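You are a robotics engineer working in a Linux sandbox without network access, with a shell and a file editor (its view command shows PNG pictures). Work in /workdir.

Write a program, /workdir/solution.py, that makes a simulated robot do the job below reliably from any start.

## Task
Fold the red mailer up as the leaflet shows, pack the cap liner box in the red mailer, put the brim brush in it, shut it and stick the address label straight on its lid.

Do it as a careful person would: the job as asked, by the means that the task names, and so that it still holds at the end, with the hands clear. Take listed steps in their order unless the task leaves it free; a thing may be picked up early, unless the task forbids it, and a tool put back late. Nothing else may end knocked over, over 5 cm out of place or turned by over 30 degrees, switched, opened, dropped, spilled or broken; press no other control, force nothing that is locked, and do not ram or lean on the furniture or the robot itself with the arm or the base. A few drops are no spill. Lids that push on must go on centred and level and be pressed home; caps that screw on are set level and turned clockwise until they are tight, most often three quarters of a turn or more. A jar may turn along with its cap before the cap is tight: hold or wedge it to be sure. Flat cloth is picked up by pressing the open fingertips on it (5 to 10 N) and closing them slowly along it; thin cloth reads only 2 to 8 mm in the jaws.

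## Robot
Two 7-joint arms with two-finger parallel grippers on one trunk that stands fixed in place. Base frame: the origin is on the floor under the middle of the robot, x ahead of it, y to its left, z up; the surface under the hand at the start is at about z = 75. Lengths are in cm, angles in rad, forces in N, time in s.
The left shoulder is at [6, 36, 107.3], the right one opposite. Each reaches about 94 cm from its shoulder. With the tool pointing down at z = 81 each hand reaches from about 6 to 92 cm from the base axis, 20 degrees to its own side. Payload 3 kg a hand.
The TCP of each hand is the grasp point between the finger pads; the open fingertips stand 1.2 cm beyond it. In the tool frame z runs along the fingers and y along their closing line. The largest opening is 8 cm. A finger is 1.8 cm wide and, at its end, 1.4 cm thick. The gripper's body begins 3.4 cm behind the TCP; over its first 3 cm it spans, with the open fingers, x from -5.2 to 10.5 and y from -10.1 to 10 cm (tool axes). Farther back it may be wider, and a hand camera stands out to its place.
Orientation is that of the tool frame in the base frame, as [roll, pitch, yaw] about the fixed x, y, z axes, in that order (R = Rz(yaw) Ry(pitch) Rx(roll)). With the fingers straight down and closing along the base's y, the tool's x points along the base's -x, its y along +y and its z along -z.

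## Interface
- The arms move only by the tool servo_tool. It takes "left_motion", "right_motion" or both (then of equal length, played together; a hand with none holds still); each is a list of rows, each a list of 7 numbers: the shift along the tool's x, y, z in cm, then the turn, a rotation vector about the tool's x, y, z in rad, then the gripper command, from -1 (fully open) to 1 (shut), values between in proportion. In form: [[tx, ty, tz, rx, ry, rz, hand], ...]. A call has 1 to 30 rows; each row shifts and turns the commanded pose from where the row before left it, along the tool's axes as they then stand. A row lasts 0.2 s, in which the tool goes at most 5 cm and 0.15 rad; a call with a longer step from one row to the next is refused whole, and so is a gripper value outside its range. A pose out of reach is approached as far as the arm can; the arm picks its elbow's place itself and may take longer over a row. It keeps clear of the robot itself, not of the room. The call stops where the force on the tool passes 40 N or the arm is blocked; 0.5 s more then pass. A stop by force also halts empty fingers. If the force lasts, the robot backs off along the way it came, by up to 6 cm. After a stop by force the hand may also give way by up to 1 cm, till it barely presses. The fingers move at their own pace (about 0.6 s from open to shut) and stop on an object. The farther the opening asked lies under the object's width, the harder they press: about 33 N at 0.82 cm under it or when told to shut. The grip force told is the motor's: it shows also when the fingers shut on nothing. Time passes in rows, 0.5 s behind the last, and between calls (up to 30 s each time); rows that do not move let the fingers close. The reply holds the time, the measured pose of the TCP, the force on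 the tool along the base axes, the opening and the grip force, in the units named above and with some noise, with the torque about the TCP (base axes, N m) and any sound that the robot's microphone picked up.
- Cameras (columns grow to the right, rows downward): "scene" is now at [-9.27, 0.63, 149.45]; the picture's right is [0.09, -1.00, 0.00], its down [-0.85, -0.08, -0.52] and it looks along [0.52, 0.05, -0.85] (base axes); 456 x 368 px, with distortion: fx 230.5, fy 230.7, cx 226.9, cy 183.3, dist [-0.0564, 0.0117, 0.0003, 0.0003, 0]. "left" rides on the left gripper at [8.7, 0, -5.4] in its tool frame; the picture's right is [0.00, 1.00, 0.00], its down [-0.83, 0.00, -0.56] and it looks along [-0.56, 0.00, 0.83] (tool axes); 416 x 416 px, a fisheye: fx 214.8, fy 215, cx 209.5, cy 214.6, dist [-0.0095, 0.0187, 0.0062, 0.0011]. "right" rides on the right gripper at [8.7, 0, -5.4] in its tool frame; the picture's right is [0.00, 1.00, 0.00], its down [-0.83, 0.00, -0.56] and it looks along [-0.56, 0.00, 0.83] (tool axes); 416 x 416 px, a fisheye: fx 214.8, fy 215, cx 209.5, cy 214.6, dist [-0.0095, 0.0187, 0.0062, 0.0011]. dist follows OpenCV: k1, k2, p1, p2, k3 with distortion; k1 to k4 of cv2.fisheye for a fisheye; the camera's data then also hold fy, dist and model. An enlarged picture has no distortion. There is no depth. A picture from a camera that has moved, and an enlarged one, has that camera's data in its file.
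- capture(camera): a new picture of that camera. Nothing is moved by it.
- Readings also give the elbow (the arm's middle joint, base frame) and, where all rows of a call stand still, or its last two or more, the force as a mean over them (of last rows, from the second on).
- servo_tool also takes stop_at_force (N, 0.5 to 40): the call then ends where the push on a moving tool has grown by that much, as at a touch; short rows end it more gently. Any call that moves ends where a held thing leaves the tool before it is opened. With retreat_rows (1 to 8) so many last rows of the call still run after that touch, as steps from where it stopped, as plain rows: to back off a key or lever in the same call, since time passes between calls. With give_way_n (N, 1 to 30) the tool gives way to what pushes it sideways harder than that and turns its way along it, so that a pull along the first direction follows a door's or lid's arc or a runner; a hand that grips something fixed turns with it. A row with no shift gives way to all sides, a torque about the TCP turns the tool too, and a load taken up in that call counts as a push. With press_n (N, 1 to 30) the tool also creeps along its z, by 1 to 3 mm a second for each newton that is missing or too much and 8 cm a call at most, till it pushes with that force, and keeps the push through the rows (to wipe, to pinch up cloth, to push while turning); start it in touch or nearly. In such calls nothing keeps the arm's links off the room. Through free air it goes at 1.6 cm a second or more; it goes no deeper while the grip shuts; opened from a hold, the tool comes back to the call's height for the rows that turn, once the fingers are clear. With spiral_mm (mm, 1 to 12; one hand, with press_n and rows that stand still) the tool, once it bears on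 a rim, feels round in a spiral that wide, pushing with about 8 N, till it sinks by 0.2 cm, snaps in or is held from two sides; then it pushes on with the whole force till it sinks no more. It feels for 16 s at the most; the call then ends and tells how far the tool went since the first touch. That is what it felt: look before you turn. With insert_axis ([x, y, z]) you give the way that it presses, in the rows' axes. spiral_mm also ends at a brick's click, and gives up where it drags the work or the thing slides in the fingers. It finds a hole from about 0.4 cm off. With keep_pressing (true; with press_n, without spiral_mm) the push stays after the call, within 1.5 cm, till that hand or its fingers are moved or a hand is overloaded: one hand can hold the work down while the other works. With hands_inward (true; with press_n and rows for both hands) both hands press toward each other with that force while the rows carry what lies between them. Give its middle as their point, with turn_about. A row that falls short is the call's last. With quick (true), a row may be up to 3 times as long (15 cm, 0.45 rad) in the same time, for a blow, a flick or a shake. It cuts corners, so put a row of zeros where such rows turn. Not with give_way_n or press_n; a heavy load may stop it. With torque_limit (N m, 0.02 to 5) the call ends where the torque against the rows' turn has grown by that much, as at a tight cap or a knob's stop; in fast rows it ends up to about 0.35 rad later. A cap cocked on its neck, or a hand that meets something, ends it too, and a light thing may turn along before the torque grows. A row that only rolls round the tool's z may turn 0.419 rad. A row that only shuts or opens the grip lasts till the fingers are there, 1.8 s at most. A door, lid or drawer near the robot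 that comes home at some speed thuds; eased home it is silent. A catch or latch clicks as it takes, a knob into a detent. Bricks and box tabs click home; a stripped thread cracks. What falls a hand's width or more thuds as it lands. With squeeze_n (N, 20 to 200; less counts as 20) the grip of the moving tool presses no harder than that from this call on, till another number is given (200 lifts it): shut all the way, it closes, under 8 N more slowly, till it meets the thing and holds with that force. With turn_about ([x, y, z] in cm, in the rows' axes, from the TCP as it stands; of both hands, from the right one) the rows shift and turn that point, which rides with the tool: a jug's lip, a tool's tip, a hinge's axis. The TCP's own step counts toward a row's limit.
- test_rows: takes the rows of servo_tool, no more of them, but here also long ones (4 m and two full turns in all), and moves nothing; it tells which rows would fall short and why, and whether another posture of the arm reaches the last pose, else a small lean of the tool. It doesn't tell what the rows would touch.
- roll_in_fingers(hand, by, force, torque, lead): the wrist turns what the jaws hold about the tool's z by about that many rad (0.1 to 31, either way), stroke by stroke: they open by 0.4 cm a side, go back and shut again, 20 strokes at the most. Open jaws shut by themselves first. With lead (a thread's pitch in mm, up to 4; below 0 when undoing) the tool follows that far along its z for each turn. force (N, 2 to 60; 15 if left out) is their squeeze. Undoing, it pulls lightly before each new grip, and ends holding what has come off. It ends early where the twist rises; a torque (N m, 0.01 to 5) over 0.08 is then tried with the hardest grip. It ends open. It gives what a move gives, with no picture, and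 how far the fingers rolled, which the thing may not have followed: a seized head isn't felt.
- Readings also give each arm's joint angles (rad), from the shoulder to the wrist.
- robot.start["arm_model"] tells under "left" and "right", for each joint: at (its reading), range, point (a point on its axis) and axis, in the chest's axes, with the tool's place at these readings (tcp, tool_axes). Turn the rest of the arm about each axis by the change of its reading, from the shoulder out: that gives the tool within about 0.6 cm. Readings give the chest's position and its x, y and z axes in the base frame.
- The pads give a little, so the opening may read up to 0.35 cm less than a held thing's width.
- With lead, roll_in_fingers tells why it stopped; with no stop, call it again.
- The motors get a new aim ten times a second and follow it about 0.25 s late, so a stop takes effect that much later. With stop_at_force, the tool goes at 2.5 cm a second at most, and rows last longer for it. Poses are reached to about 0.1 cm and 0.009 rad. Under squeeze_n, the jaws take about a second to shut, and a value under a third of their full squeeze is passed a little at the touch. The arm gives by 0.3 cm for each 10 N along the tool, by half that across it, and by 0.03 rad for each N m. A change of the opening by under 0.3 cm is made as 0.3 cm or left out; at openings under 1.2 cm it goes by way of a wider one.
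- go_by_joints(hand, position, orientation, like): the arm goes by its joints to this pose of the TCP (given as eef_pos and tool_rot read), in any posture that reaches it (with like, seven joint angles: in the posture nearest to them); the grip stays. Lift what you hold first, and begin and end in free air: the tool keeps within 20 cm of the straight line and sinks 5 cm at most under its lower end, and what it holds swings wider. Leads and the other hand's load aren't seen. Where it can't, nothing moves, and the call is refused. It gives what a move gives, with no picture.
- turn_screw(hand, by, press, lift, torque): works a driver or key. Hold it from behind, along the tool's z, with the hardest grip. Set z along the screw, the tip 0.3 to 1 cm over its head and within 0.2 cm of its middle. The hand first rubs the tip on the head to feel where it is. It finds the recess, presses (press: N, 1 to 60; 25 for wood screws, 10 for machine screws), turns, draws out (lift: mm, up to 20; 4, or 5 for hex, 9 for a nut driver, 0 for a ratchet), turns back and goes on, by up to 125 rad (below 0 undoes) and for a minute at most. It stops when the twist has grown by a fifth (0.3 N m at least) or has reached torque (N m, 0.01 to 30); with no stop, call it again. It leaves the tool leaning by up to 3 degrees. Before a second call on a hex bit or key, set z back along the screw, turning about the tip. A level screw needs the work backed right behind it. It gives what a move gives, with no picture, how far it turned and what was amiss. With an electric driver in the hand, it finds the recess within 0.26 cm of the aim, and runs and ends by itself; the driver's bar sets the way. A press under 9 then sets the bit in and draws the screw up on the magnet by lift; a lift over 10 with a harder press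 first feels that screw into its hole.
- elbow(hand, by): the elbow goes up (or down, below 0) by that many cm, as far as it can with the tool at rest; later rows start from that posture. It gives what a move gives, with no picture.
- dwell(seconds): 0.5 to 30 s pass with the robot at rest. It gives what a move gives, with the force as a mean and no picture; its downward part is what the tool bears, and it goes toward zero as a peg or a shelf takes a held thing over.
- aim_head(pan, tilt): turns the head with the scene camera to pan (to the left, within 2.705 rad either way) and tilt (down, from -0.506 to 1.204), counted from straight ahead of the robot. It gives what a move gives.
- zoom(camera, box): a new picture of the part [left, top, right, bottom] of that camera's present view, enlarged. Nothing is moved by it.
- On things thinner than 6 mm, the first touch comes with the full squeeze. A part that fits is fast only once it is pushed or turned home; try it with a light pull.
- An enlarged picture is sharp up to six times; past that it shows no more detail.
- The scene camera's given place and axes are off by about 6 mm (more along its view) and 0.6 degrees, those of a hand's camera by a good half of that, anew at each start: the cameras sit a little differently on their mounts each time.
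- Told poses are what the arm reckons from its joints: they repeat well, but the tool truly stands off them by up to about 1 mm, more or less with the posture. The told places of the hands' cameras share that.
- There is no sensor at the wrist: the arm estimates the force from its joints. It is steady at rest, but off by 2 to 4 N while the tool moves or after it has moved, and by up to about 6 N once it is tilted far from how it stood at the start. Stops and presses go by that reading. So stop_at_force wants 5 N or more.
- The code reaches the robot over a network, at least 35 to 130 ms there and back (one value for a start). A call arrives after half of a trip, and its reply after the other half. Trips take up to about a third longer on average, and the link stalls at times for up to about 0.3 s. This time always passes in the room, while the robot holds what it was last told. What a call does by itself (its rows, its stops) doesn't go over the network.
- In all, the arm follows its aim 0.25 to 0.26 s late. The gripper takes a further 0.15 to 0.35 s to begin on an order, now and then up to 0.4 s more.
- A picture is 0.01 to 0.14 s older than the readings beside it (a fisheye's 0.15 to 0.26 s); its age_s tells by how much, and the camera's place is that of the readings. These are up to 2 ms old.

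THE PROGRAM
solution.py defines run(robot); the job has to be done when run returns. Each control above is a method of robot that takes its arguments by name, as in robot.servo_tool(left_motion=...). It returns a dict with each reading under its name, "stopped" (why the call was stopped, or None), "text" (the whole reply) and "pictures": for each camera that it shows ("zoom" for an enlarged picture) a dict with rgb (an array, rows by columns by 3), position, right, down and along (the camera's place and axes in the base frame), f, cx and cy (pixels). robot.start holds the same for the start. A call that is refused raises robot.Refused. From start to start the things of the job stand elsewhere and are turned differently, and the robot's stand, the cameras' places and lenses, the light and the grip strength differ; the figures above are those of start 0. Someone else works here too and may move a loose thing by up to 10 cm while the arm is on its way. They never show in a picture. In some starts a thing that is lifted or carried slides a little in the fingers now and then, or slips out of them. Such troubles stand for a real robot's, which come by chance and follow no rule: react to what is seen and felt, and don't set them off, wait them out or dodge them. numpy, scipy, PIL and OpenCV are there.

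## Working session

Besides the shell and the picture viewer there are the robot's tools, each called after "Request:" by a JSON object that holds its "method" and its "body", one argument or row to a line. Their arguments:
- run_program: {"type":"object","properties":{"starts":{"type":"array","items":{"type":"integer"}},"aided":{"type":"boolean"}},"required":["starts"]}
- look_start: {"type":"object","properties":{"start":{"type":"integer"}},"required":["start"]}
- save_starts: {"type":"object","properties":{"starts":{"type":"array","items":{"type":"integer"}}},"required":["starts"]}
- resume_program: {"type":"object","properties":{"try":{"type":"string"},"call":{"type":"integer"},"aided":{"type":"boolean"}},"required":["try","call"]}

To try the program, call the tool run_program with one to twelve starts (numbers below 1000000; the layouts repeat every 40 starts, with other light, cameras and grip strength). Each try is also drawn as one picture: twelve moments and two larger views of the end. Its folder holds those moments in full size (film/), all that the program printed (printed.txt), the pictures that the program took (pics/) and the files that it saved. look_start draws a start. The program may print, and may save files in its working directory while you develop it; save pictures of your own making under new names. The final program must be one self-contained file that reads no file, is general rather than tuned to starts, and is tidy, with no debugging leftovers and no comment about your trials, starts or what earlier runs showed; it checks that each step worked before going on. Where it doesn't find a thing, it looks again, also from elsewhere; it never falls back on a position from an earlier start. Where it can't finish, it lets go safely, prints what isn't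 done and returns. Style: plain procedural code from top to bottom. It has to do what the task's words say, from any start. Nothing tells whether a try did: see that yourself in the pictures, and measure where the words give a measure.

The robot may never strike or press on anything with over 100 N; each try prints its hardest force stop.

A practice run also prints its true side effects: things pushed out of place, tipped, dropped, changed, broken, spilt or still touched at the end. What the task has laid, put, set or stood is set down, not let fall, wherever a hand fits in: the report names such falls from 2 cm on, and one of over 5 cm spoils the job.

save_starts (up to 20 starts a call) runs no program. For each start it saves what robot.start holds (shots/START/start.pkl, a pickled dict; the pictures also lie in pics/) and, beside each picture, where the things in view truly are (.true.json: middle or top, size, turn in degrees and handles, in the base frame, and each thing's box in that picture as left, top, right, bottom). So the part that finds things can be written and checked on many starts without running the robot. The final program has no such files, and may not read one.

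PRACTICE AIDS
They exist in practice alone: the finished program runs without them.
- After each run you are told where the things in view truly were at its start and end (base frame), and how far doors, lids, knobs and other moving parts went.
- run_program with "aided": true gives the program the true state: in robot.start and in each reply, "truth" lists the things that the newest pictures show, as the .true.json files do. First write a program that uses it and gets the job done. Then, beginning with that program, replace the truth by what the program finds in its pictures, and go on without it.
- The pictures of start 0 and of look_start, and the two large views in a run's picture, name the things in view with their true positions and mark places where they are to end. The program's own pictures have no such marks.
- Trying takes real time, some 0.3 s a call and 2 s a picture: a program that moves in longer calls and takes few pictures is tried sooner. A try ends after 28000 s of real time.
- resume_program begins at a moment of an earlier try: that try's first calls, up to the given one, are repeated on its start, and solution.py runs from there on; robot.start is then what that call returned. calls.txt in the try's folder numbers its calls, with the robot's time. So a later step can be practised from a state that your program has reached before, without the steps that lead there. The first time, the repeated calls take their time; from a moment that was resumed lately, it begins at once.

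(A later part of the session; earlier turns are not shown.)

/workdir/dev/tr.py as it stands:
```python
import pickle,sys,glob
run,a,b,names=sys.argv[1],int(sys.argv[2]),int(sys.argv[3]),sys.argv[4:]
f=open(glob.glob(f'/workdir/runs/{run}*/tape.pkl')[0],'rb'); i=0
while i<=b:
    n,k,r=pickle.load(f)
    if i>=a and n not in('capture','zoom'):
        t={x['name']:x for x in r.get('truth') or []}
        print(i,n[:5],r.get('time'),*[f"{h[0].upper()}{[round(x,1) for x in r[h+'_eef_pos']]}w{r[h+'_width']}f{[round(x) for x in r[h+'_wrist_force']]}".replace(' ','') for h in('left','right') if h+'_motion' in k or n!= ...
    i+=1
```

Request:
{"method": "run_program", "body": {
  "starts": [204,211,206,208],
  "aided": true
}}

```text
start 204: the program ran to its end; ended at 716 s after 446 calls; force stops 1, the hardest at 40 N; side effects: none; picture: runs/100_start204/film.png
truly, at the start (base frame, cm): red mailer middle [54.2, 22.5, 75.1], turned -65.0 degrees; cap liner box middle [52.6, -12.3, 76.6], turned -90.0 degrees; red mailer inside top [54.5, 22.6, 75.3], turned -65.0 degrees; brim brush middle [45.1, -12.3, 76.7], turned -90.0 degrees; address label middle [63.6, -12.3, 83.3], turned -90.0 degrees; red mailer back wall middle [61.4, 25.9, 75.1], turned to -0.0 degrees (shut 90.0, open 0.0); label feeder middle [67.7, -12.2, 79.5], turned -90.0 degrees; red mailer left outer wall middle [49.3, 32.8, 75.1], turned to -0.0 degrees (shut 90.0, open 0.0); red mailer left back ear middle [56.9, 35.0, 75.1], turned to 0.0 degrees (shut 90.0, open 0.0); red mailer front wall middle [47.0, 19.1, 75.1], turned to 0.0 degrees (shut 90.0, open 0.0); parcel board middle [58.1, -12.3, 75.4], turned -90.0 degrees; red mailer left wall top middle [47.8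, 35.8, 75.1], turned to -0.0 degrees (shut 90.0, open 0.0); red mailer left front ear middle [42.8, 28.3, 75.1], turned to -0.0 degrees (shut 90.0, open 0.0); red mailer lid middle [68.4, 29.2, 75.1], turned to -0.0 degrees (shut 90.0, open 0.0); red mailer right back ear middle [65.5, 16.7, 75.1], turned to 0.0 degrees (shut 90.0, open 0.0); red mailer right outer wall middle [59.0, 12.2, 75.1], turned to -0.0 degrees (shut 90.0, open 0.0)
truly, at the end (base frame, cm): address label middle [51.7, 19.3, 81.2], turned -89.0 degrees; red mailer right wall top middle [51.5, 13.9, 81.2], turned to 94.8 degrees (shut 90.0, open 0.0); red mailer left wall top middle [51.3, 29.9, 81.3], turned to 89.7 degrees (shut 90.0, open 0.0); red mailer right outer wall middle [51.5, 13.6, 78.2], turned to 89.6 degrees (shut 90.0, open 0.0); red mailer left outer wall middle [51.3, 30.3, 78.2], turned to 89.5 degrees (shut 90.0, open 0.0); red mailer right lid wing middle [51.6, 14.7, 78.8], turned to 90.7 degrees (shut 90.0, open 0.0); red mailer left lid wing middle [51.4, 29.1, 78.8], turned to 91.2 degrees (shut 90.0, open 0.0); red mailer right inner wall middle [51.5, 14.3, 78.2], turned to 84.5 degrees (shut 90.0, open 0.0); red mailer left inner wall middle [51.3, 29.5, 78.3], turned to 89.6 degrees (shut 90.0, open 0.0); red mailer lid middle [51.4, 21.9, 81.0], turned to 91.5 degrees (shut 90.0, open 0.0); red mailer front wall middle [46.4, 21.8, 78.2], turned to 89.2 degrees (shut 90.0, open 0.0); red mailer tuck flap middle [46.7, 21.8, 78.1], turned to 88.1 degrees (shut 90.0, open 0.0); red mailer back wall middle [56.2, 22.0, 78.2], turned to 91.3 degrees (shut 90.0, open 0.0); parcel board middle [58.2, -12.2, 75.4], turned -90.0 degrees; label feeder middle [67.7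, -12.2, 79.5], turned -90.0 degrees; box lid middle [76.3, 60.8, 85.0], turned -88.0 degrees
truly, parts that move: red mailer back wall turns from 90 (shut) to 0 (open) degrees: -0 at the start, -0 to 152 on the way, 91.3 at the end; red mailer left outer wall turns from 90 (shut) to 0 (open) degrees: -0 at the start, -0.8 to 90.4 on the way, 89.5 at the end; red mailer left back ear turns from 90 (shut) to 0 (open) degrees: 0 at the start, -39.9 to 149.6 on the way, 89.4 at the end; red mailer front wall turns from 90 (shut) to 0 (open) degrees: 0 at the start, 0 to 142.8 on the way, 89.2 at the end; red mailer left wall top turns from 90 (shut) to 0 (open) degrees: -0 at the start, -0.2 to 97.8 on the way, 89.7 at the end; red mailer left front ear turns from 90 (shut) to 0 (open) degrees: -0 at the start, -13 to 150.5 on the way, 89.4 at the end; red mailer lid turns from 90 (shut) to 0 (open) degrees: -0 at the start, -76 to 91.5 on the way, 91.5 at the end; red mailer right back ear turns from 90 (shut) to 0 (open) degrees: 0 at the start, -39.9 to 146.2 on the way, 89.4 at the end
The mailer is folded, packed, shut and labelled.

start 211: the program ran to its end; ended at 719 s after 442 calls; force stops 0; side effects: none; picture: runs/100_start211/film.png
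truly, at the start (base frame, cm): red mailer middle [62.9, 29.5, 75.1], turned -119.0 degrees; cap liner box middle [68.7, -4.0, 76.6], turned -85.0 degrees; red mailer inside top [63.3, 29.3, 75.3], turned -119.0 degrees; brim brush middle [61.3, -4.7, 76.7], turned -85.0 degrees; address label middle [79.7, -3.1, 83.3], turned -85.0 degrees; parcel board middle [74.2, -3.5, 75.4], turned -85.0 degrees; label feeder middle [83.8, -2.7, 79.5], turned -85.0 degrees; cap brush middle [80.9, -27.8, 76.6], turned -62.0 degrees; red mailer right front ear middle [51.2, 24.3, 75.1], turned to -0.0 degrees (shut 90.0, open 0.0); red mailer front wall middle [56.0, 33.3, 75.1], turned to 0.0 degrees (shut 90.0, open 0.0); red mailer right outer wall middle [57.4, 19.5, 75.1], turned to -0.0 degrees (shut 90.0, open 0.0); red mailer right wall top middle [55.8, 16.5, 75.1], turned to -0.0 degrees (shut 90.0, open 0.0); red mailer right inner wall middle [54.2, 13.6, 75.1], turned to -0.0 degrees (shut 90.0, open 0.0); red mailer left front ear middle [61.0, 42.1, 75.1], turned to -0.0 degrees (shut 90.0, open 0.0); red mailer right lid wing middle [72.2, 13.7, 75.1], turned to 0.0 degrees (shut 90.0, open 0.0); red mailer right back ear middle [64.9, 16.8, 75.1], turned to 0.0 degrees (shut 90.0, open 0.0)
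truly, at the end (base frame, cm): address label middle [57.3, 27.8, 81.2], turned -90.0 degrees; red mailer right wall top middle [57.2, 22.4, 81.2], turned to 94.3 degrees (shut 90.0, open 0.0); red mailer left wall top middle [57.1, 38.5, 81.3], turned to 90.2 degrees (shut 90.0, open 0.0); red mailer right outer wall middle [57.2, 22.1, 78.2], turned to 89.6 degrees (shut 90.0, open 0.0); red mailer left outer wall middle [57.1, 38.8, 78.2], turned to 89.5 degrees (shut 90.0, open 0.0); red mailer right lid wing middle [57.3, 23.3, 78.8], turned to 91.0 degrees (shut 90.0, open 0.0); red mailer right inner wall middle [57.2, 22.8, 78.2], turned to 85.0 degrees (shut 90.0, open 0.0); red mailer left inner wall middle [57.1, 38.1, 78.3], turned to 89.1 degrees (shut 90.0, open 0.0); red mailer lid middle [57.2, 30.4, 81.0], turned to 91.5 degrees (shut 90.0, open 0.0); red mailer front wall middle [52.2, 30.4, 78.2], turned to 89.2 degrees (shut 90.0, open 0.0); red mailer tuck flap middle [52.5, 30.4, 78.1], turned to 88.1 degrees (shut 90.0, open 0.0); red mailer back wall middle [62.0, 30.5, 78.2], turned to 91.3 degrees (shut 90.0, open 0.0); parcel board middle [74.2, -3.5, 75.4], turned -85.0 degrees; label feeder middle [83.8, -2.7, 79.5], turned -85.0 degrees; box lid middle [86.3, 65.8, 85.0], turned -88.0 degrees; baseball cap middle [87.2, 66.4, 79.9], its own corners [[72.3, 72.9, 76.5], [73.3, 58.0, 76.3], [94.3, 58.8, 76.5], [100.0, 75.7, 81.2]], 68% lying open
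truly, parts that move: red mailer right front ear turns from 90 (shut) to 0 (open) degrees: -0 at the start, -19.6 to 152.2 on the way, 89.4 at the end; red mailer front wall turns from 90 (shut) to 0 (open) degrees: 0 at the start, 0 to 145.3 on the way, 89.2 at the end; red mailer right outer wall turns from 90 (shut) to 0 (open) degrees: -0 at the start, -0.4 to 90.4 on the way, 89.6 at the end; red mailer right wall top turns from 90 (shut) to 0 (open) degrees: -0 at the start, -0.2 to 99.3 on the way, 94.3 at the end; red mailer right inner wall turns from 90 (shut) to 0 (open) degrees: -0 at the start, -0 to 108.9 on the way, 85 at the end; red mailer left front ear turns from 90 (shut) to 0 (open) degrees: -0 at the start, -19.6 to 151.4 on the way, 89.4 at the end; red mailer right lid wing turns from 90 (shut) to 0 (open) degrees: 0 at the start, 0 to 156.9 on the way, 91 at the end; red mailer right back ear turns from 90 (shut) to 0 (open) degrees: 0 at the start, -40.9 to 146.4 on the way, 89.4 at the end
The mailer is folded, packed, shut and labelled.

start 206: the program ran to its end; ended at 847 s after 490 calls; force stops 0; side effects: none; picture: runs/100_start206/film.png
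truly, at the start (base frame, cm): red mailer middle [59.9, 22.1, 75.1], turned -124.0 degrees; cap liner box middle [69.7, -11.5, 76.6], turned 85.0 degrees; red mailer inside top [60.2, 21.9, 75.3], turned -124.0 degrees; brim brush middle [77.2, -12.1, 76.7], turned 85.0 degrees; address label middle [58.7, -10.7, 83.3], turned 85.0 degrees; label feeder middle [54.7, -10.4, 79.5], turned 85.0 degrees; red mailer right front ear middle [47.8, 18.1, 75.1], turned to -0.0 degrees (shut 90.0, open 0.0); red mailer front wall middle [53.3, 26.5, 75.1], turned to 0.0 degrees (shut 90.0, open 0.0); parcel board middle [64.3, -11.1, 75.4], turned 85.0 degrees; red mailer right outer wall middle [53.5, 12.6, 75.1], turned to -0.0 degrees (shut 90.0, open 0.0); red mailer right wall top middle [51.6, 9.8, 75.1], turned to -0.0 degrees (shut 90.0, open 0.0); red mailer left front ear middle [59.1, 34.9, 75.1], turned to -0.0 degrees (shut 90.0, open 0.0); red mailer right inner wall middle [49.8, 7.1, 75.1], turned to -0.0 degrees (shut 90.0, open 0.0); cap brush middle [70.9, -32.8, 76.6], turned -62.0 degrees; red mailer right back ear middle [60.7, 9.3, 75.1], turned to 0.0 degrees (shut 90.0, open 0.0); red mailer back wall middle [66.5, 17.7, 75.1], turned to -0.0 degrees (shut 90.0, open 0.0)
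truly, at the end (base frame, cm): red mailer middle [56.8, 37.1, 79.2], turned -142.0 degrees; cap liner box middle [49.7, 5.9, 75.8], turned 61.0 degrees; red mailer inside top [57.1, 36.9, 78.9], turned -142.0 degrees; brim brush middle [77.2, -12.1, 76.7], turned 85.0 degrees; address label middle [58.7, -10.7, 83.3], turned 85.0 degrees; red mailer front wall middle [56.8, 37.2, 85.0], turned to 89.8 degrees (shut 90.0, open 0.0); label feeder middle [54.7, -10.4, 79.5], turned 85.0 degrees; red mailer left front ear middle [63.8, 41.3, 83.1], turned to 89.4 degrees (shut 90.0, open 0.0); cap brush middle [70.9, -32.8, 76.6], turned -62.0 degrees; box lid middle [76.3, 60.9, 85.0], turned -89.0 degrees; red mailer left inner wall middle [64.5, 39.7, 80.9], turned to 89.2 degrees (shut 90.0, open 0.0); red mailer left outer wall middle [65.0, 40.2, 80.9], turned to 89.5 degrees (shut 90.0, open 0.0); red mailer left wall top middle [66.3, 38.0, 82.5], turned to 90.1 degrees (shut 90.0, open 0.0); parcel board middle [64.3, -11.1, 75.4], turned 85.0 degrees; baseball cap middle [79.4, 60.5, 82.4], its own corners [[66.6, 68.5, 78.8], [66.5, 54.2, 77.7], [87.3, 53.0, 81.0], [87.0, 66.6, 83.2]], 71% lying open; red mailer right outer wall middle [51.8, 30.0, 80.9], turned to 89.6 degrees (shut 90.0, open 0.0)
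truly, parts that move: red mailer right front ear turns from 90 (shut) to 0 (open) degrees: -0 at the start, -23.5 to 154.6 on the way, 89.4 at the end; red mailer front wall turns from 90 (shut) to 0 (open) degrees: 0 at the start, 0 to 146.8 on the way, 89.8 at the end; red mailer right outer wall turns from 90 (shut) to 0 (open) degrees: -0 at the start, -0.5 to 90.4 on the way, 89.6 at the end; red mailer right wall top turns from 90 (shut) to 0 (open) degrees: -0 at the start, -0.2 to 98.9 on the way, 94.4 at the end; red mailer left front ear turns from 90 (shut) to 0 (open) degrees: -0 at the start, -23.5 to 152.6 on the way, 89.4 at the end; red mailer right inner wall turns from 90 (shut) to 0 (open) degrees: -0 at the start, -0 to 110.3 on the way, 84.9 at the end; red mailer right back ear turns from 90 (shut) to 0 (open) degrees: 0 at the start, -43.4 to 145.9 on the way, 89.4 at the end; red mailer back wall turns from 90 (shut) to 0 (open) degrees: -0 at the start, -0 to 153 on the way, 89.5 at the end
Setback in trying to roll the right wall over its ears: a hand could not go its way.
The right hand is held up: a hand could not go its way.
The right hand is held up: a hand could not go its way.
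Setback in trying to pack the cap liner box: the liner has slipped out.
Setback in trying to pack the cap liner box: the liner has slipped out.
Setback in trying to pack the cap liner box: the liner has been moved.
Setback in trying to pack the cap liner box: the mailer is not seen as it was expected.
Stopped: the mailer cannot be made out. Not done: pack the cap liner box; put the brim brush in; shut the mailer; stick the label on.

start 208: the program ran to its end; ended at 762 s after 487 calls; force stops 0; side effects: none; picture: runs/100_start208/film.png
truly, at the start (base frame, cm): red mailer middle [59.4, 11.0, 75.1], turned -77.0 degrees; cap liner box middle [59.0, -28.5, 76.6], turned -84.0 degrees; red mailer inside top [59.7, 11.0, 75.3], turned -77.0 degrees; brim brush middle [51.5, -29.2, 76.7], turned -84.0 degrees; address label middle [70.0, -27.4, 83.3], turned -84.0 degrees; parcel board middle [64.5, -28.0, 75.4], turned -84.0 degrees; red mailer front wall middle [51.7, 9.1, 75.1], turned to 0.0 degrees (shut 90.0, open 0.0); label feeder middle [74.0, -27.1, 79.5], turned -84.0 degrees; red mailer left front ear middle [49.4, 19.0, 75.1], turned to -0.0 degrees (shut 90.0, open 0.0); red mailer left outer wall middle [56.7, 22.0, 75.1], turned to -0.0 degrees (shut 90.0, open 0.0); red mailer left wall top middle [55.9, 25.3, 75.1], turned to -0.0 degrees (shut 90.0, open 0.0); red mailer back wall middle [67.1, 12.8, 75.1], turned to -0.0 degrees (shut 90.0, open 0.0); red mailer left back ear middle [64.6, 22.6, 75.1], turned to 0.0 degrees (shut 90.0, open 0.0); red mailer left inner wall middle [55.1, 28.5, 75.1], turned to -0.0 degrees (shut 90.0, open 0.0); red mailer right front ear middle [54.1, -0.7, 75.1], turned to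 -0.0 degrees (shut 90.0, open 0.0); red mailer right outer wall middle [62.0, -0.1, 75.1], turned to -0.0 degrees (shut 90.0, open 0.0)
truly, at the end (base frame, cm): red mailer middle [52.5, 7.0, 75.1], turned -86.0 degrees; address label middle [52.8, 4.3, 81.2], turned -85.0 degrees; red mailer left wall top middle [51.9, 15.0, 81.3], turned to 87.5 degrees (shut 90.0, open 0.0); red mailer right wall top middle [53.0, -1.0, 81.2], turned to 94.4 degrees (shut 90.0, open 0.0); red mailer left outer wall middle [51.9, 15.4, 78.2], turned to 89.5 degrees (shut 90.0, open 0.0); red mailer right outer wall middle [53.0, -1.3, 78.2], turned to 89.6 degrees (shut 90.0, open 0.0); red mailer right lid wing middle [53.1, -0.1, 78.8], turned to 91.1 degrees (shut 90.0, open 0.0); red mailer left inner wall middle [51.9, 14.7, 78.3], turned to 91.8 degrees (shut 90.0, open 0.0); red mailer right inner wall middle [53.0, -0.6, 78.2], turned to 84.9 degrees (shut 90.0, open 0.0); red mailer lid middle [52.5, 7.0, 81.0], turned to 91.5 degrees (shut 90.0, open 0.0); red mailer front wall middle [47.5, 6.7, 78.2], turned to 89.2 degrees (shut 90.0, open 0.0); red mailer tuck flap middle [47.8, 6.7, 78.1], turned to 88.1 degrees (shut 90.0, open 0.0); red mailer back wall middle [57.3, 7.4, 78.2], turned to 91.2 degrees (shut 90.0, open 0.0); parcel board middle [64.6, -28.0, 75.4], turned -84.0 degrees; label feeder middle [74.2, -27.0, 79.5], turned -84.0 degrees; box lid middle [81.3, 45.8, 85.0], turned -88.0 degrees
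truly, parts that move: red mailer front wall turns from 90 (shut) to 0 (open) degrees: 0 at the start, 0 to 145.9 on the way, 89.2 at the end; red mailer left front ear turns from 90 (shut) to 0 (open) degrees: -0 at the start, -21.1 to 152.9 on the way, 89.4 at the end; red mailer left outer wall turns from 90 (shut) to 0 (open) degrees: -0 at the start, -0 to 90.4 on the way, 89.5 at the end; red mailer left wall top turns from 90 (shut) to 0 (open) degrees: -0 at the start, -0 to 97.4 on the way, 87.5 at the end; red mailer back wall turns from 90 (shut) to 0 (open) degrees: -0 at the start, -0 to 152 on the way, 91.2 at the end; red mailer left back ear turns from 90 (shut) to 0 (open) degrees: 0 at the start, -39.9 to 147.2 on the way, 89.4 at the end; red mailer left inner wall turns from 90 (shut) to 0 (open) degrees: -0 at the start, -0 to 109.2 on the way, 91.8 at the end; red mailer right front ear turns from 90 (shut) to 0 (open) degrees: -0 at the start, -21.1 to 152.6 on the way, 89.4 at the end
Setback in trying to roll the left wall over its ears: a hand could not go its way.
The left hand is held up: a hand could not go its way.
The mailer is folded, packed, shut and labelled.
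```

```bash
cd /workdir; ./sm 100 12; sed -n '/== pack the cap/,$p' runs/100_start206/log.txt | cut -c1-190; echo; sed -n '/== pack the cap/,/== put the/p' runs/100_start204/log.txt | cut -c1-190
```

```text
== 100_start204 446 715.5 s  looks<.8: 
  STOP 434 stopped in row 6 (left hand): the force on the tool passed its limit at 40 N (the readings are from after the 
  la.82 li.85 br.81 li.76 li.83 Pli0.88 0.13 0.88 br.83 br.86 br.81 Pbr0.74 0.68 0.63   found #401 label q-0.02 la.85 la.82 la.19 la.49  press:3
liner [-0.39,0.61,2.00] -0.0 brush [0.21,0.30,3.80] -0.0 label [2.60,0.25,6.20] -0.0 F=89 B=91 lid=92 tuck=88 Lw=91 Lf=89 Lb=89 
== 100_start206 490 847.1 s  looks<.8: #456 q0.29 #472 q0.30 #472 q0.74 #477 q0.25 #477 q0.62 #482 q0.33 
  !! 262 right hand out of reach, approached as far as the arm can row 3 (row 3: joint 5, 6 at its end (1 is at the shoulder); short by 0.5 cm and 0.1
SETBACK #262 a hand could not go its way move:210 < park:276 < erect_right:1365 < carry_out:1817
  !! 264 right hand out of reach, approached as far as the arm can row 2 (row 2: joint 5, 6 at its end (1 is at the shoulder); short by 0.5 cm and 0.0
  !! 268 right hand out of reach, approached as far as the arm can row 1 (row 1: joint 5, 6 at its end (1 is at the shoulder); short by 2.7 cm and 0.0
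SETBACK #345 the liner has slipped out check_load:154 < move:209 < go:217 < place:1608
SETBACK #381 the liner has slipped out check_load:154 < move:209 < go:217 < travel:235
SETBACK #412 the liner has been moved pick:1593 < pack:1648 < <lambda>:1797 < carry_out:1817
SETBACK #456 the mailer is not seen as it was expected look:625 < place:1616 < pack:1649 < <lambda>:1797
SETBACK #490 the mailer cannot be made out carry_out:1812 < run:1835
  la.79 li.87 br.88 li.61 li.59 li.78 br.88 li.67 li.52 Pli0.4 0.13 0.26 li.80 br.27 li.29 Pli0.4 0.13 0.26 li.81 br.47 li.06 li.58  press:2
liner [24.80,20.21,1.70] -157.0 brush [14.22,51.33,2.60] -133.0 label [27.93,38.84,8.30] -133.0 F=90 B=90 lid=-51 tuck=49 Lw=91 Lf=89 Lb=8 
== 100_start208 487 761.6 s  looks<.8: 
  !! 224 left hand out of reach, approached as far as the arm can row 4 (row 4: the arm would meet the other arm; short by 1.2 cm and 0.122 rad)
SETBACK #224 a hand could not go its way move:210 < park:276 < erect_left:1348 < carry_out:1817
  !! 226 left hand out of reach, approached as far as the arm can row 1 (row 1: the arm would meet the other arm; short by 1.4 cm and 0.0 rad)
  la.84 li.87 br.86 li.57 li.51 Pli0.84 0.15 0.79 br.88 br.88 br.84 Pbr0.68 0.73 0.56   found #443 label q-0.00 la.86 la.81 la.21 la.48  press:3
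liner [0.53,0.46,2.00] -2.0 brush [-0.09,0.21,3.80] -0.0 label [2.71,0.11,6.20] 1.0 F=89 B=91 lid=92 tuck=88 Lw=91 Lf=89 Lb=89 
== 100_start211 442 718.7 s  looks<.8: 
  la.81 li.85 br.86 li.77 li.81 Pli0.85 0.13 0.83 br.88 br.86 br.82 Pbr0.71 0.65 0.58 la.02 la.83 la.77 la.25 la.47  press:3
liner [-0.30,0.60,2.00] 1.0 brush [-0.20,0.30,3.80] 0.0 label [2.60,0.20,6.20] 0.0 F=89 B=91 lid=92 tuck=88 Lw=92 Lf=89 Lb=89 
21:02:41
== pack the cap liner box 0 533.1
   match liner True (10.5, 4.5, 1.7) 0.87 True
  found #332 liner q0.87 [-0.10,-0.26,0.00]1.0
   match brush True (9, 3.2, 1.8) 0.88 True
  found #332 brush q0.88 [-0.13,-0.34,0.00]-179.0
plan liner [(-1.15, 'right', 0.53), (-1.72, 'left', 0.43)]
  found #337 liner q0.61 [-0.07,-0.22,0.00]2.0
  found #340 liner q0.59 [-0.36,0.37,0.00]9.0
[gripped] #343 R[36.5,31.3,1.9] f[-0,0,2] w4.45 d[0.16,-0.09]-0.0 
  STOP 344 stopped in row 5 (right hand): the held thing left the tool; the commanded pose is now the measured one
SETBACK #345 the liner has slipped out check_load:154 < move:209 < go:217 < place:1608
[state] #345 L[-28.7,-12.3,26.0] f[1,-0,1] w8.0 R[38.9,33.1,9.0] f[-1,0,-2] w0.0 d[0.16,-0.09]-0.0 
  look #358 q0.96 e[0.1,0.1]0 
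  look #363 q0.97 e[0.1,0.1]-0 Lf=89(-9) Rf=89(-9) 
== pack the cap liner box 1 588.9
   match liner True (10.5, 4.5, 1.7) 0.78 True
  found #367 liner q0.78 [0.11,-0.24,0.00]-0.5
   match brush True (9, 3.2, 1.8) 0.88 True
  found #367 brush q0.88 [-0.17,-0.34,0.00]-179.5
plan liner [(-1.33, 'right', 0.15), (-1.48, 'left', 0.16)]
  found #372 liner q0.67 [-0.01,-0.20,0.00]0.0
  found #375 liner q0.52 [-0.33,0.37,0.00]8.0
[gripped] #378 R[37.3,32.1,1.2] f[-1,-1,0] w4.39 d[0.15,-0.09]0.1 
  STOP 380 stopped in row 11 (right hand): the held thing left the tool; the commanded pose is now the measured one
SETBACK #381 the liner has slipped out check_load:154 < move:209 < go:217 < travel:235
[state] #381 L[-28.7,-12.5,26.0] f[1,-0,1] w8.0 R[21.2,-0.7,12.7] f[-0,0,1] w0.0 d[0.15,-0.09]0.1 
  look #394 q0.96 e[0.1,0.1]0 
  look #399 q0.97 e[0.1,0.1]-0 Lf=89(-9) Rf=89(-9) 
== pack the cap liner box 2 648.2
  packed? liner 0.4 0.13 0.26
   match liner False (10.5, 4.5, 1.7) 0.8 False
  found #407 liner q0.80 [-0.01,-0.09,0.00]2.0
   match brush True (9, 3.2, 1.8) 0.12 False
   match brush True (9, 3.2, 1.8) 0.2 False
   match brush True (9, 1.8, 3.2) 0.32 False
   match brush False (9, 3.2, 1.8) 0.15 False
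   match brush False (9, 3.2, 1.8) 0.25 False
   match brush False (9, 1.8, 3.2) 0.27 False
  found #407 brush q0.27 [8.96,12.18,0.60]-45.5
plan liner [(-0.12, 'left', 1.34), (-0.35, 'left', 0.83)]
  found #412 liner q0.29 [-0.91,-2.81,0.00]-27.5
SETBACK #412 the liner has been moved pick:1593 < pack:1648 < <lambda>:1797 < carry_out:1817
[state] #412 L[13.9,9.2,12.4] f[1,1,1] w6.5 R[71.5,14.3,28.0] f[1,-1,0] w8.0 d[0.17,-0.08]0.0 tuck=50 
  look #425 q0.96 e[0.1,0.1]0 
  look #430 q0.97 e[0.1,0.1]0 Lf=89(-8) Rf=89(-9) 
== pack the cap liner box 3 713.3
  packed? liner 0.4 0.13 0.26
   match liner False (10.5, 4.5, 1.7) 0.81 False
  found #438 liner q0.81 [-0.00,-0.21,0.00]1.0
   match brush True (9, 3.2, 1.8) 0.09 False
   match brush True (9, 3.2, 1.8) 0.47 True
   match brush True (9, 1.8, 3.2) 0.3 True
   match brush False (9, 3.2, 1.8) 0.11 True
   match brush False (9, 3.2, 1.8) 0.35 True
   match brush False (9, 1.8, 3.2) 0.26 True
  found #438 brush q0.47 [6.09,10.48,0.00]91.5
plan liner [(-0.07, 'left', 1.12), (-0.13, 'left', 1.64)]
  found #443 liner q0.06 [-3.39,-7.79,0.00]16.0
  found #446 liner q0.58 [0.08,-0.17,0.00]-1.0
[gripped] #449 L[17.8,6.5,0.7] f[1,0,2] w4.51 d[-1.31,0.22]-19.2 tilt57 lid=-52 Rw=88 
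  look #456 q0.29 e[4.3,-5.8]111 F=90(-45) B=89(-11) Lf=89(-48) Rf=89(-22) Ro=90(-23) 
SETBACK #456 the mailer is not seen as it was expected look:625 < place:1616 < pack:1649 < <lambda>:1797
[state] #456 L[-3.8,-0.7,12.7] f[1,0,1] w4.5 R[71.4,13.9,28.1] f[-0,-1,-1] w8.0 d[-10.69,3.59]-36.2 tilt52 
  look #472 q0.30 e[3.3,-3.7]-2 F=90(-26) B=90(-19) lid=-51(-69) tuck=49(+51) Lw=91(+29) Lf=89(-29) Lb=89(+33) Lo=90(+17) Rf=89(-8) Rb=89(+16) Ro=90(-26) 
  look #472 q0.74 e[-1.9,2.8]0 B=90(-26) lid=-51(+48) tuck=49(-9) Lw=91(-23) Rw=88(-9) Rf=89(-8) 
  look #477 q0.25 e[4.8,-2.1]-19 F=90(-26) B=90(-34) lid=-51(-32) tuck=49(+96) Lw=91(+38) Lb=89(+22) Lo=90(+25) Rf=89(-9) Ro=90(-34) 
  look #477 q0.62 e[-2.0,2.4]1 B=90(-26) lid=-51(+47) Lw=91(-24) Lf=89(-16) 
  look #482 q0.33 e[4.5,-3.7]-5 F=90(-30) B=90(-14) lid=-51(-76) tuck=49(+54) Lw=91(+30) Lf=89(-21) Lb=89(+39) Lo=90(+24) Rf=89(-8) Ri=85(+18) 
  look #482 q0.27 e[-6.5,-5.0]55 F=90(-38) B=90(+12) Lf=89(-40) Lb=89(-12) Rf=89(-44) Ro=90(-28) Rt=94(-95) Ri=85(-86) 
SETBACK #490 the mailer cannot be made out carry_out:1812 < run:1835
[state] #490 L[-28.7,-12.3,34.0] f[0,-1,2] w8.0 R[54.6,20.5,34.0] f[0,1,-0] w8.0 d[-10.39,3.99]-36.2 tilt58 
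END liner [24.80,20.21,1.70] -157.0
END brush [14.22,51.33,2.60] -133.0
END label [27.93,38.84,8.30] -133.0
END F=90 B=90 lid=-51 tuck=49 Lw=91 Lf=89 Lb=89 Lo=90 Lt=90 Li=89 Rw=88 Rf=89 Rb=89 Ro=90 Rt=94 Ri=85

== pack the cap liner box 0 500.2
   match liner True (10.5, 4.5, 1.7) 0.85 True
  found #311 liner q0.85 [-0.15,-0.03,0.00]-0.0
   match brush True (9, 3.2, 1.8) 0.81 True
  found #311 brush q0.81 [-0.13,-0.01,0.00]0.5
plan liner [(-0.8, 'left', 0.53), (-1.2, 'right', 0.39)]
  found #316 liner q0.76 [0.05,0.29,0.00]1.0
  found #319 liner q0.83 [-0.15,0.73,0.00]8.0
[gripped] #322 L[30.7,0.6,1.9] f[0,-2,3] w4.41 d[0.02,-0.12]-0.4 
  look #328 q0.94 e[0.2,-0.0]0 
[down] #330 L[-3.8,0.4,3.9] f[-1,-2,4] w4.39 d[0.16,-0.33]0.7 
  packed? liner 0.88 0.13 0.88
  look #341 q0.95 e[0.2,0.1]-1 
== put the brim brush in 0 552.6
```

View /workdir/runs/100_start206/film.png

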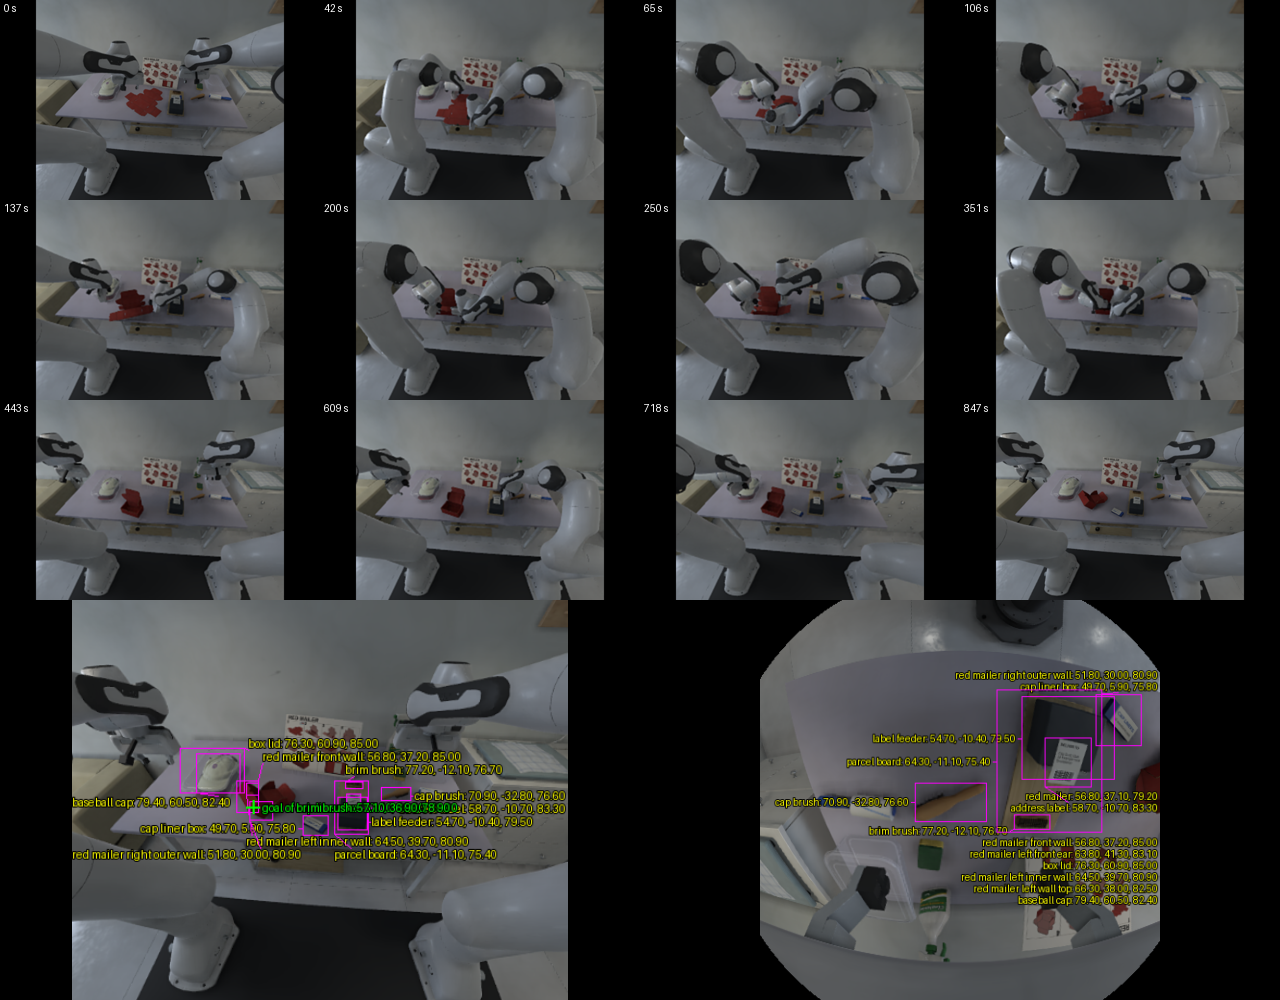

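```bash
cd /workdir/dev; python tr.py 100_start206 439 456 "red mailer" "cap liner box"; echo; python tr.py 100_start206 341 346 "cap liner box";  python tr.py 100_start206 376 382 "cap liner box"; echo; python tr.py 100_start204 428 438 "red mailer lid" "address label"; sed -n '/== stick/,$p' ../runs/100_start204/log.txt | cut -c1-200
```

```text
439 servo 741.8 R[44.0,-44.3,104.3]w8.0f[-2,0,-1] [50.0,28.1,75.2]y-106.0t0 [49.4,6.1,75.8]y63.0t0
440 servo 745.8 L[54.6,13.2,88.2]w6.5f[0,-1,3] [50.0,28.1,75.2]y-106.0t0 [49.4,6.1,75.8]y63.0t0
441 servo 746.6 L[54.6,13.2,88.2]w6.5f[1,-1,3] [50.0,28.1,75.2]y-106.0t0 [49.4,6.1,75.8]y63.0t0
442 dwell 747.7 L[54.6,13.2,88.2]w6.5f[0,-1,3] R[44.0,-44.3,104.3]w8.0f[-1,2,0] [50.0,28.1,75.2]y-106.0t0 [49.4,6.1,75.8]y63.0t0
444 servo 749.5 L[52.7,10.8,80.8]w6.5f[0,0,1] [49.6,30.2,78.3]y-125.0t41 [49.4,6.1,75.8]y63.0t0
445 dwell 750.6 L[52.7,10.8,80.8]w6.5f[0,-1,1] R[44.0,-44.3,104.3]w8.0f[-2,1,0] [50.7,29.4,79.2]y-125.0t57 [49.4,6.1,75.8]y63.0t0
447 servo 753.4 L[51.8,9.6,77.1]w6.5f[1,0,2] [50.7,29.4,79.2]y-125.0t57 [49.4,6.1,75.8]y63.0t0
448 servo 754.6 L[51.8,9.6,76.8]w5.3f[0,0,2] [50.7,29.4,79.2]y-125.0t57 [49.6,6.0,75.8]y62.0t0
449 servo 756.8 L[51.8,9.6,76.8]w4.51f[0,-1,2] [50.7,29.4,79.2]y-125.0t57 [49.7,5.9,75.9]y61.0t0
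450 servo 758.6 L[54.3,12.9,87.0]w4.51f[-2,-1,-3] [50.7,29.4,79.2]y-125.0t57 [52.2,9.1,86.1]y61.0t0
451 servo 760.4 L[43.6,8.2,88.9]w4.51f[0,0,0] [50.7,29.4,79.2]y-125.0t57 [42.7,4.7,86.5]y74.0t24
452 servo 762.7 L[50.4,32.1,88.9]w4.5f[0,-1,2] [56.5,37.5,78.9]y-142.0t52 [49.5,28.6,86.4]y74.0t23
453 dwell 763.8 L[50.4,32.1,88.9]w4.5f[0,-1,1] R[44.0,-44.3,104.3]w8.0f[-1,1,-1] [56.5,37.5,78.9]y-142.0t52 [49.5,28.5,86.4]y74.0t23

341 servo 554.2 R[70.3,-15.9,78.3]w6.47f[1,-2,0] [69.7,-11.5,76.6]y85.0t0
342 servo 555.7 R[70.3,-15.9,78.0]w5.26f[0,0,1] [70.0,-11.5,76.6]y87.0t0
343 servo 557.9 R[70.3,-15.9,78.0]w4.45f[0,0,2] [70.5,-11.4,76.7]y85.0t1
344 servo 559.2 R[71.4,-18.8,85.2]w3.43f[0,2,-2] [70.6,-12.8,76.6]y88.0t0
345 dwell 560.8 L[46.1,59.2,102.2]w8.0f[-1,-1,1] R[71.4,-18.7,85.1]w0.0f[0,1,-2] [70.6,-12.8,76.6]y88.0t0
346 servo 562.0 L[46.1,59.2,102.2]w8.0f[-1,-1,1] [70.6,-12.8,76.6]y88.0t0
376 servo 609.1 R[70.6,-16.9,77.6]w6.5f[0,0,0] [70.6,-12.8,76.6]y88.0t0
377 servo 610.5 R[70.6,-17.0,77.3]w5.3f[0,1,0] [70.6,-12.8,76.6]y88.0t0
378 servo 612.7 R[70.6,-16.9,77.3]w4.39f[0,1,0] [70.7,-12.8,76.6]y89.0t0
379 servo 614.5 R[70.4,-20.8,87.7]w4.39f[1,1,-2] [70.5,-16.6,87.0]y89.0t0
380 servo 617.4 R[43.5,8.1,88.9]w1.74f[0,1,0] [49.4,6.1,75.8]y63.0t0
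381 dwell 619.0 L[46.1,59.2,102.2]w8.0f[0,0,1] R[43.5,8.1,88.9]w0.0f[0,0,1] [49.4,6.1,75.8]y63.0t0
382 servo 620.2 L[46.1,59.2,102.2]w8.0f[-1,0,1] [49.4,6.1,75.8]y63.0t0

== stick the label on 0 642.2
  look #401 q0.99 e[0.1,0.0]-0 lid=92(+5) 
  found #401 label q-0.02 [-36.22,-7.80,-1.70]20.8
  found #406 label q0.85 [0.07,0.09,0.18]-0.5
  found #411 label q0.82 [-0.05,0.01,0.18]-0.0
[nipped] #414 R[34.5,9.5,9.4] f[-2,5,6] w0.04 d[0.04,-0.11]0.2 
[peeled] #416 R[34.4,7.9,22.3] f[-1,-1,1] w0.04 d[0.04,-0.11]0.2 
  found #419 label q0.19 [-0.05,2.23,-11.52]-3.0
  look #424 q0.98 e[0.0,0.1]-0 lid=92(+4) 
[pin] #429 L[2.2,3.0,6.9] f[1,-4,14] w0.0 R[2.7,-2.3,7.8] f[-0,2,1] w0.04 d[0.08,-0.04]0.0 
  STOP 434 stopped in row 6 (left hand): the force on the tool passed its limit at 40 N (the readings are from after the 
  look #446 q0.90 e[0.1,0.0]-0 
  found #446 label q0.49 [0.03,0.04,0.40]-0.8
END liner [-0.39,0.61,2.00] -0.0
END brush [0.21,0.30,3.80] -0.0
END label [2.60,0.25,6.20] -0.0
END F=89 B=91 lid=92 tuck=88 Lw=91 Lf=89 Lb=89 Lo=90 Lt=90 Li=90 Rw=91 Rf=89 Rb=89 Ro=90 Rt=95 Ri=84Traceback (most recent call last):
  File "/workdir/dev/tr.py", line 8, in <module>
    print(i,n[:5],r.get('time'),*[f"{h[0].upper()}{[round(x,1) for x in r[h+'_eef_pos']]}w{r[h+'_width']}f{[round(x) for x in r[h+'_wrist_force']]}".replace(' ','') for h in('left','right') if h+'_motion' in k or n!='servo_tool'],*[f"{t[x]['centre']}y{t[x]['yaw']}t{t[x].get('tilt')}".replace(' ','') for x in names if x in t])
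                                                                                                                                                                                                                                                            ~~~~^^^^^^^
KeyError: 'yaw'
```

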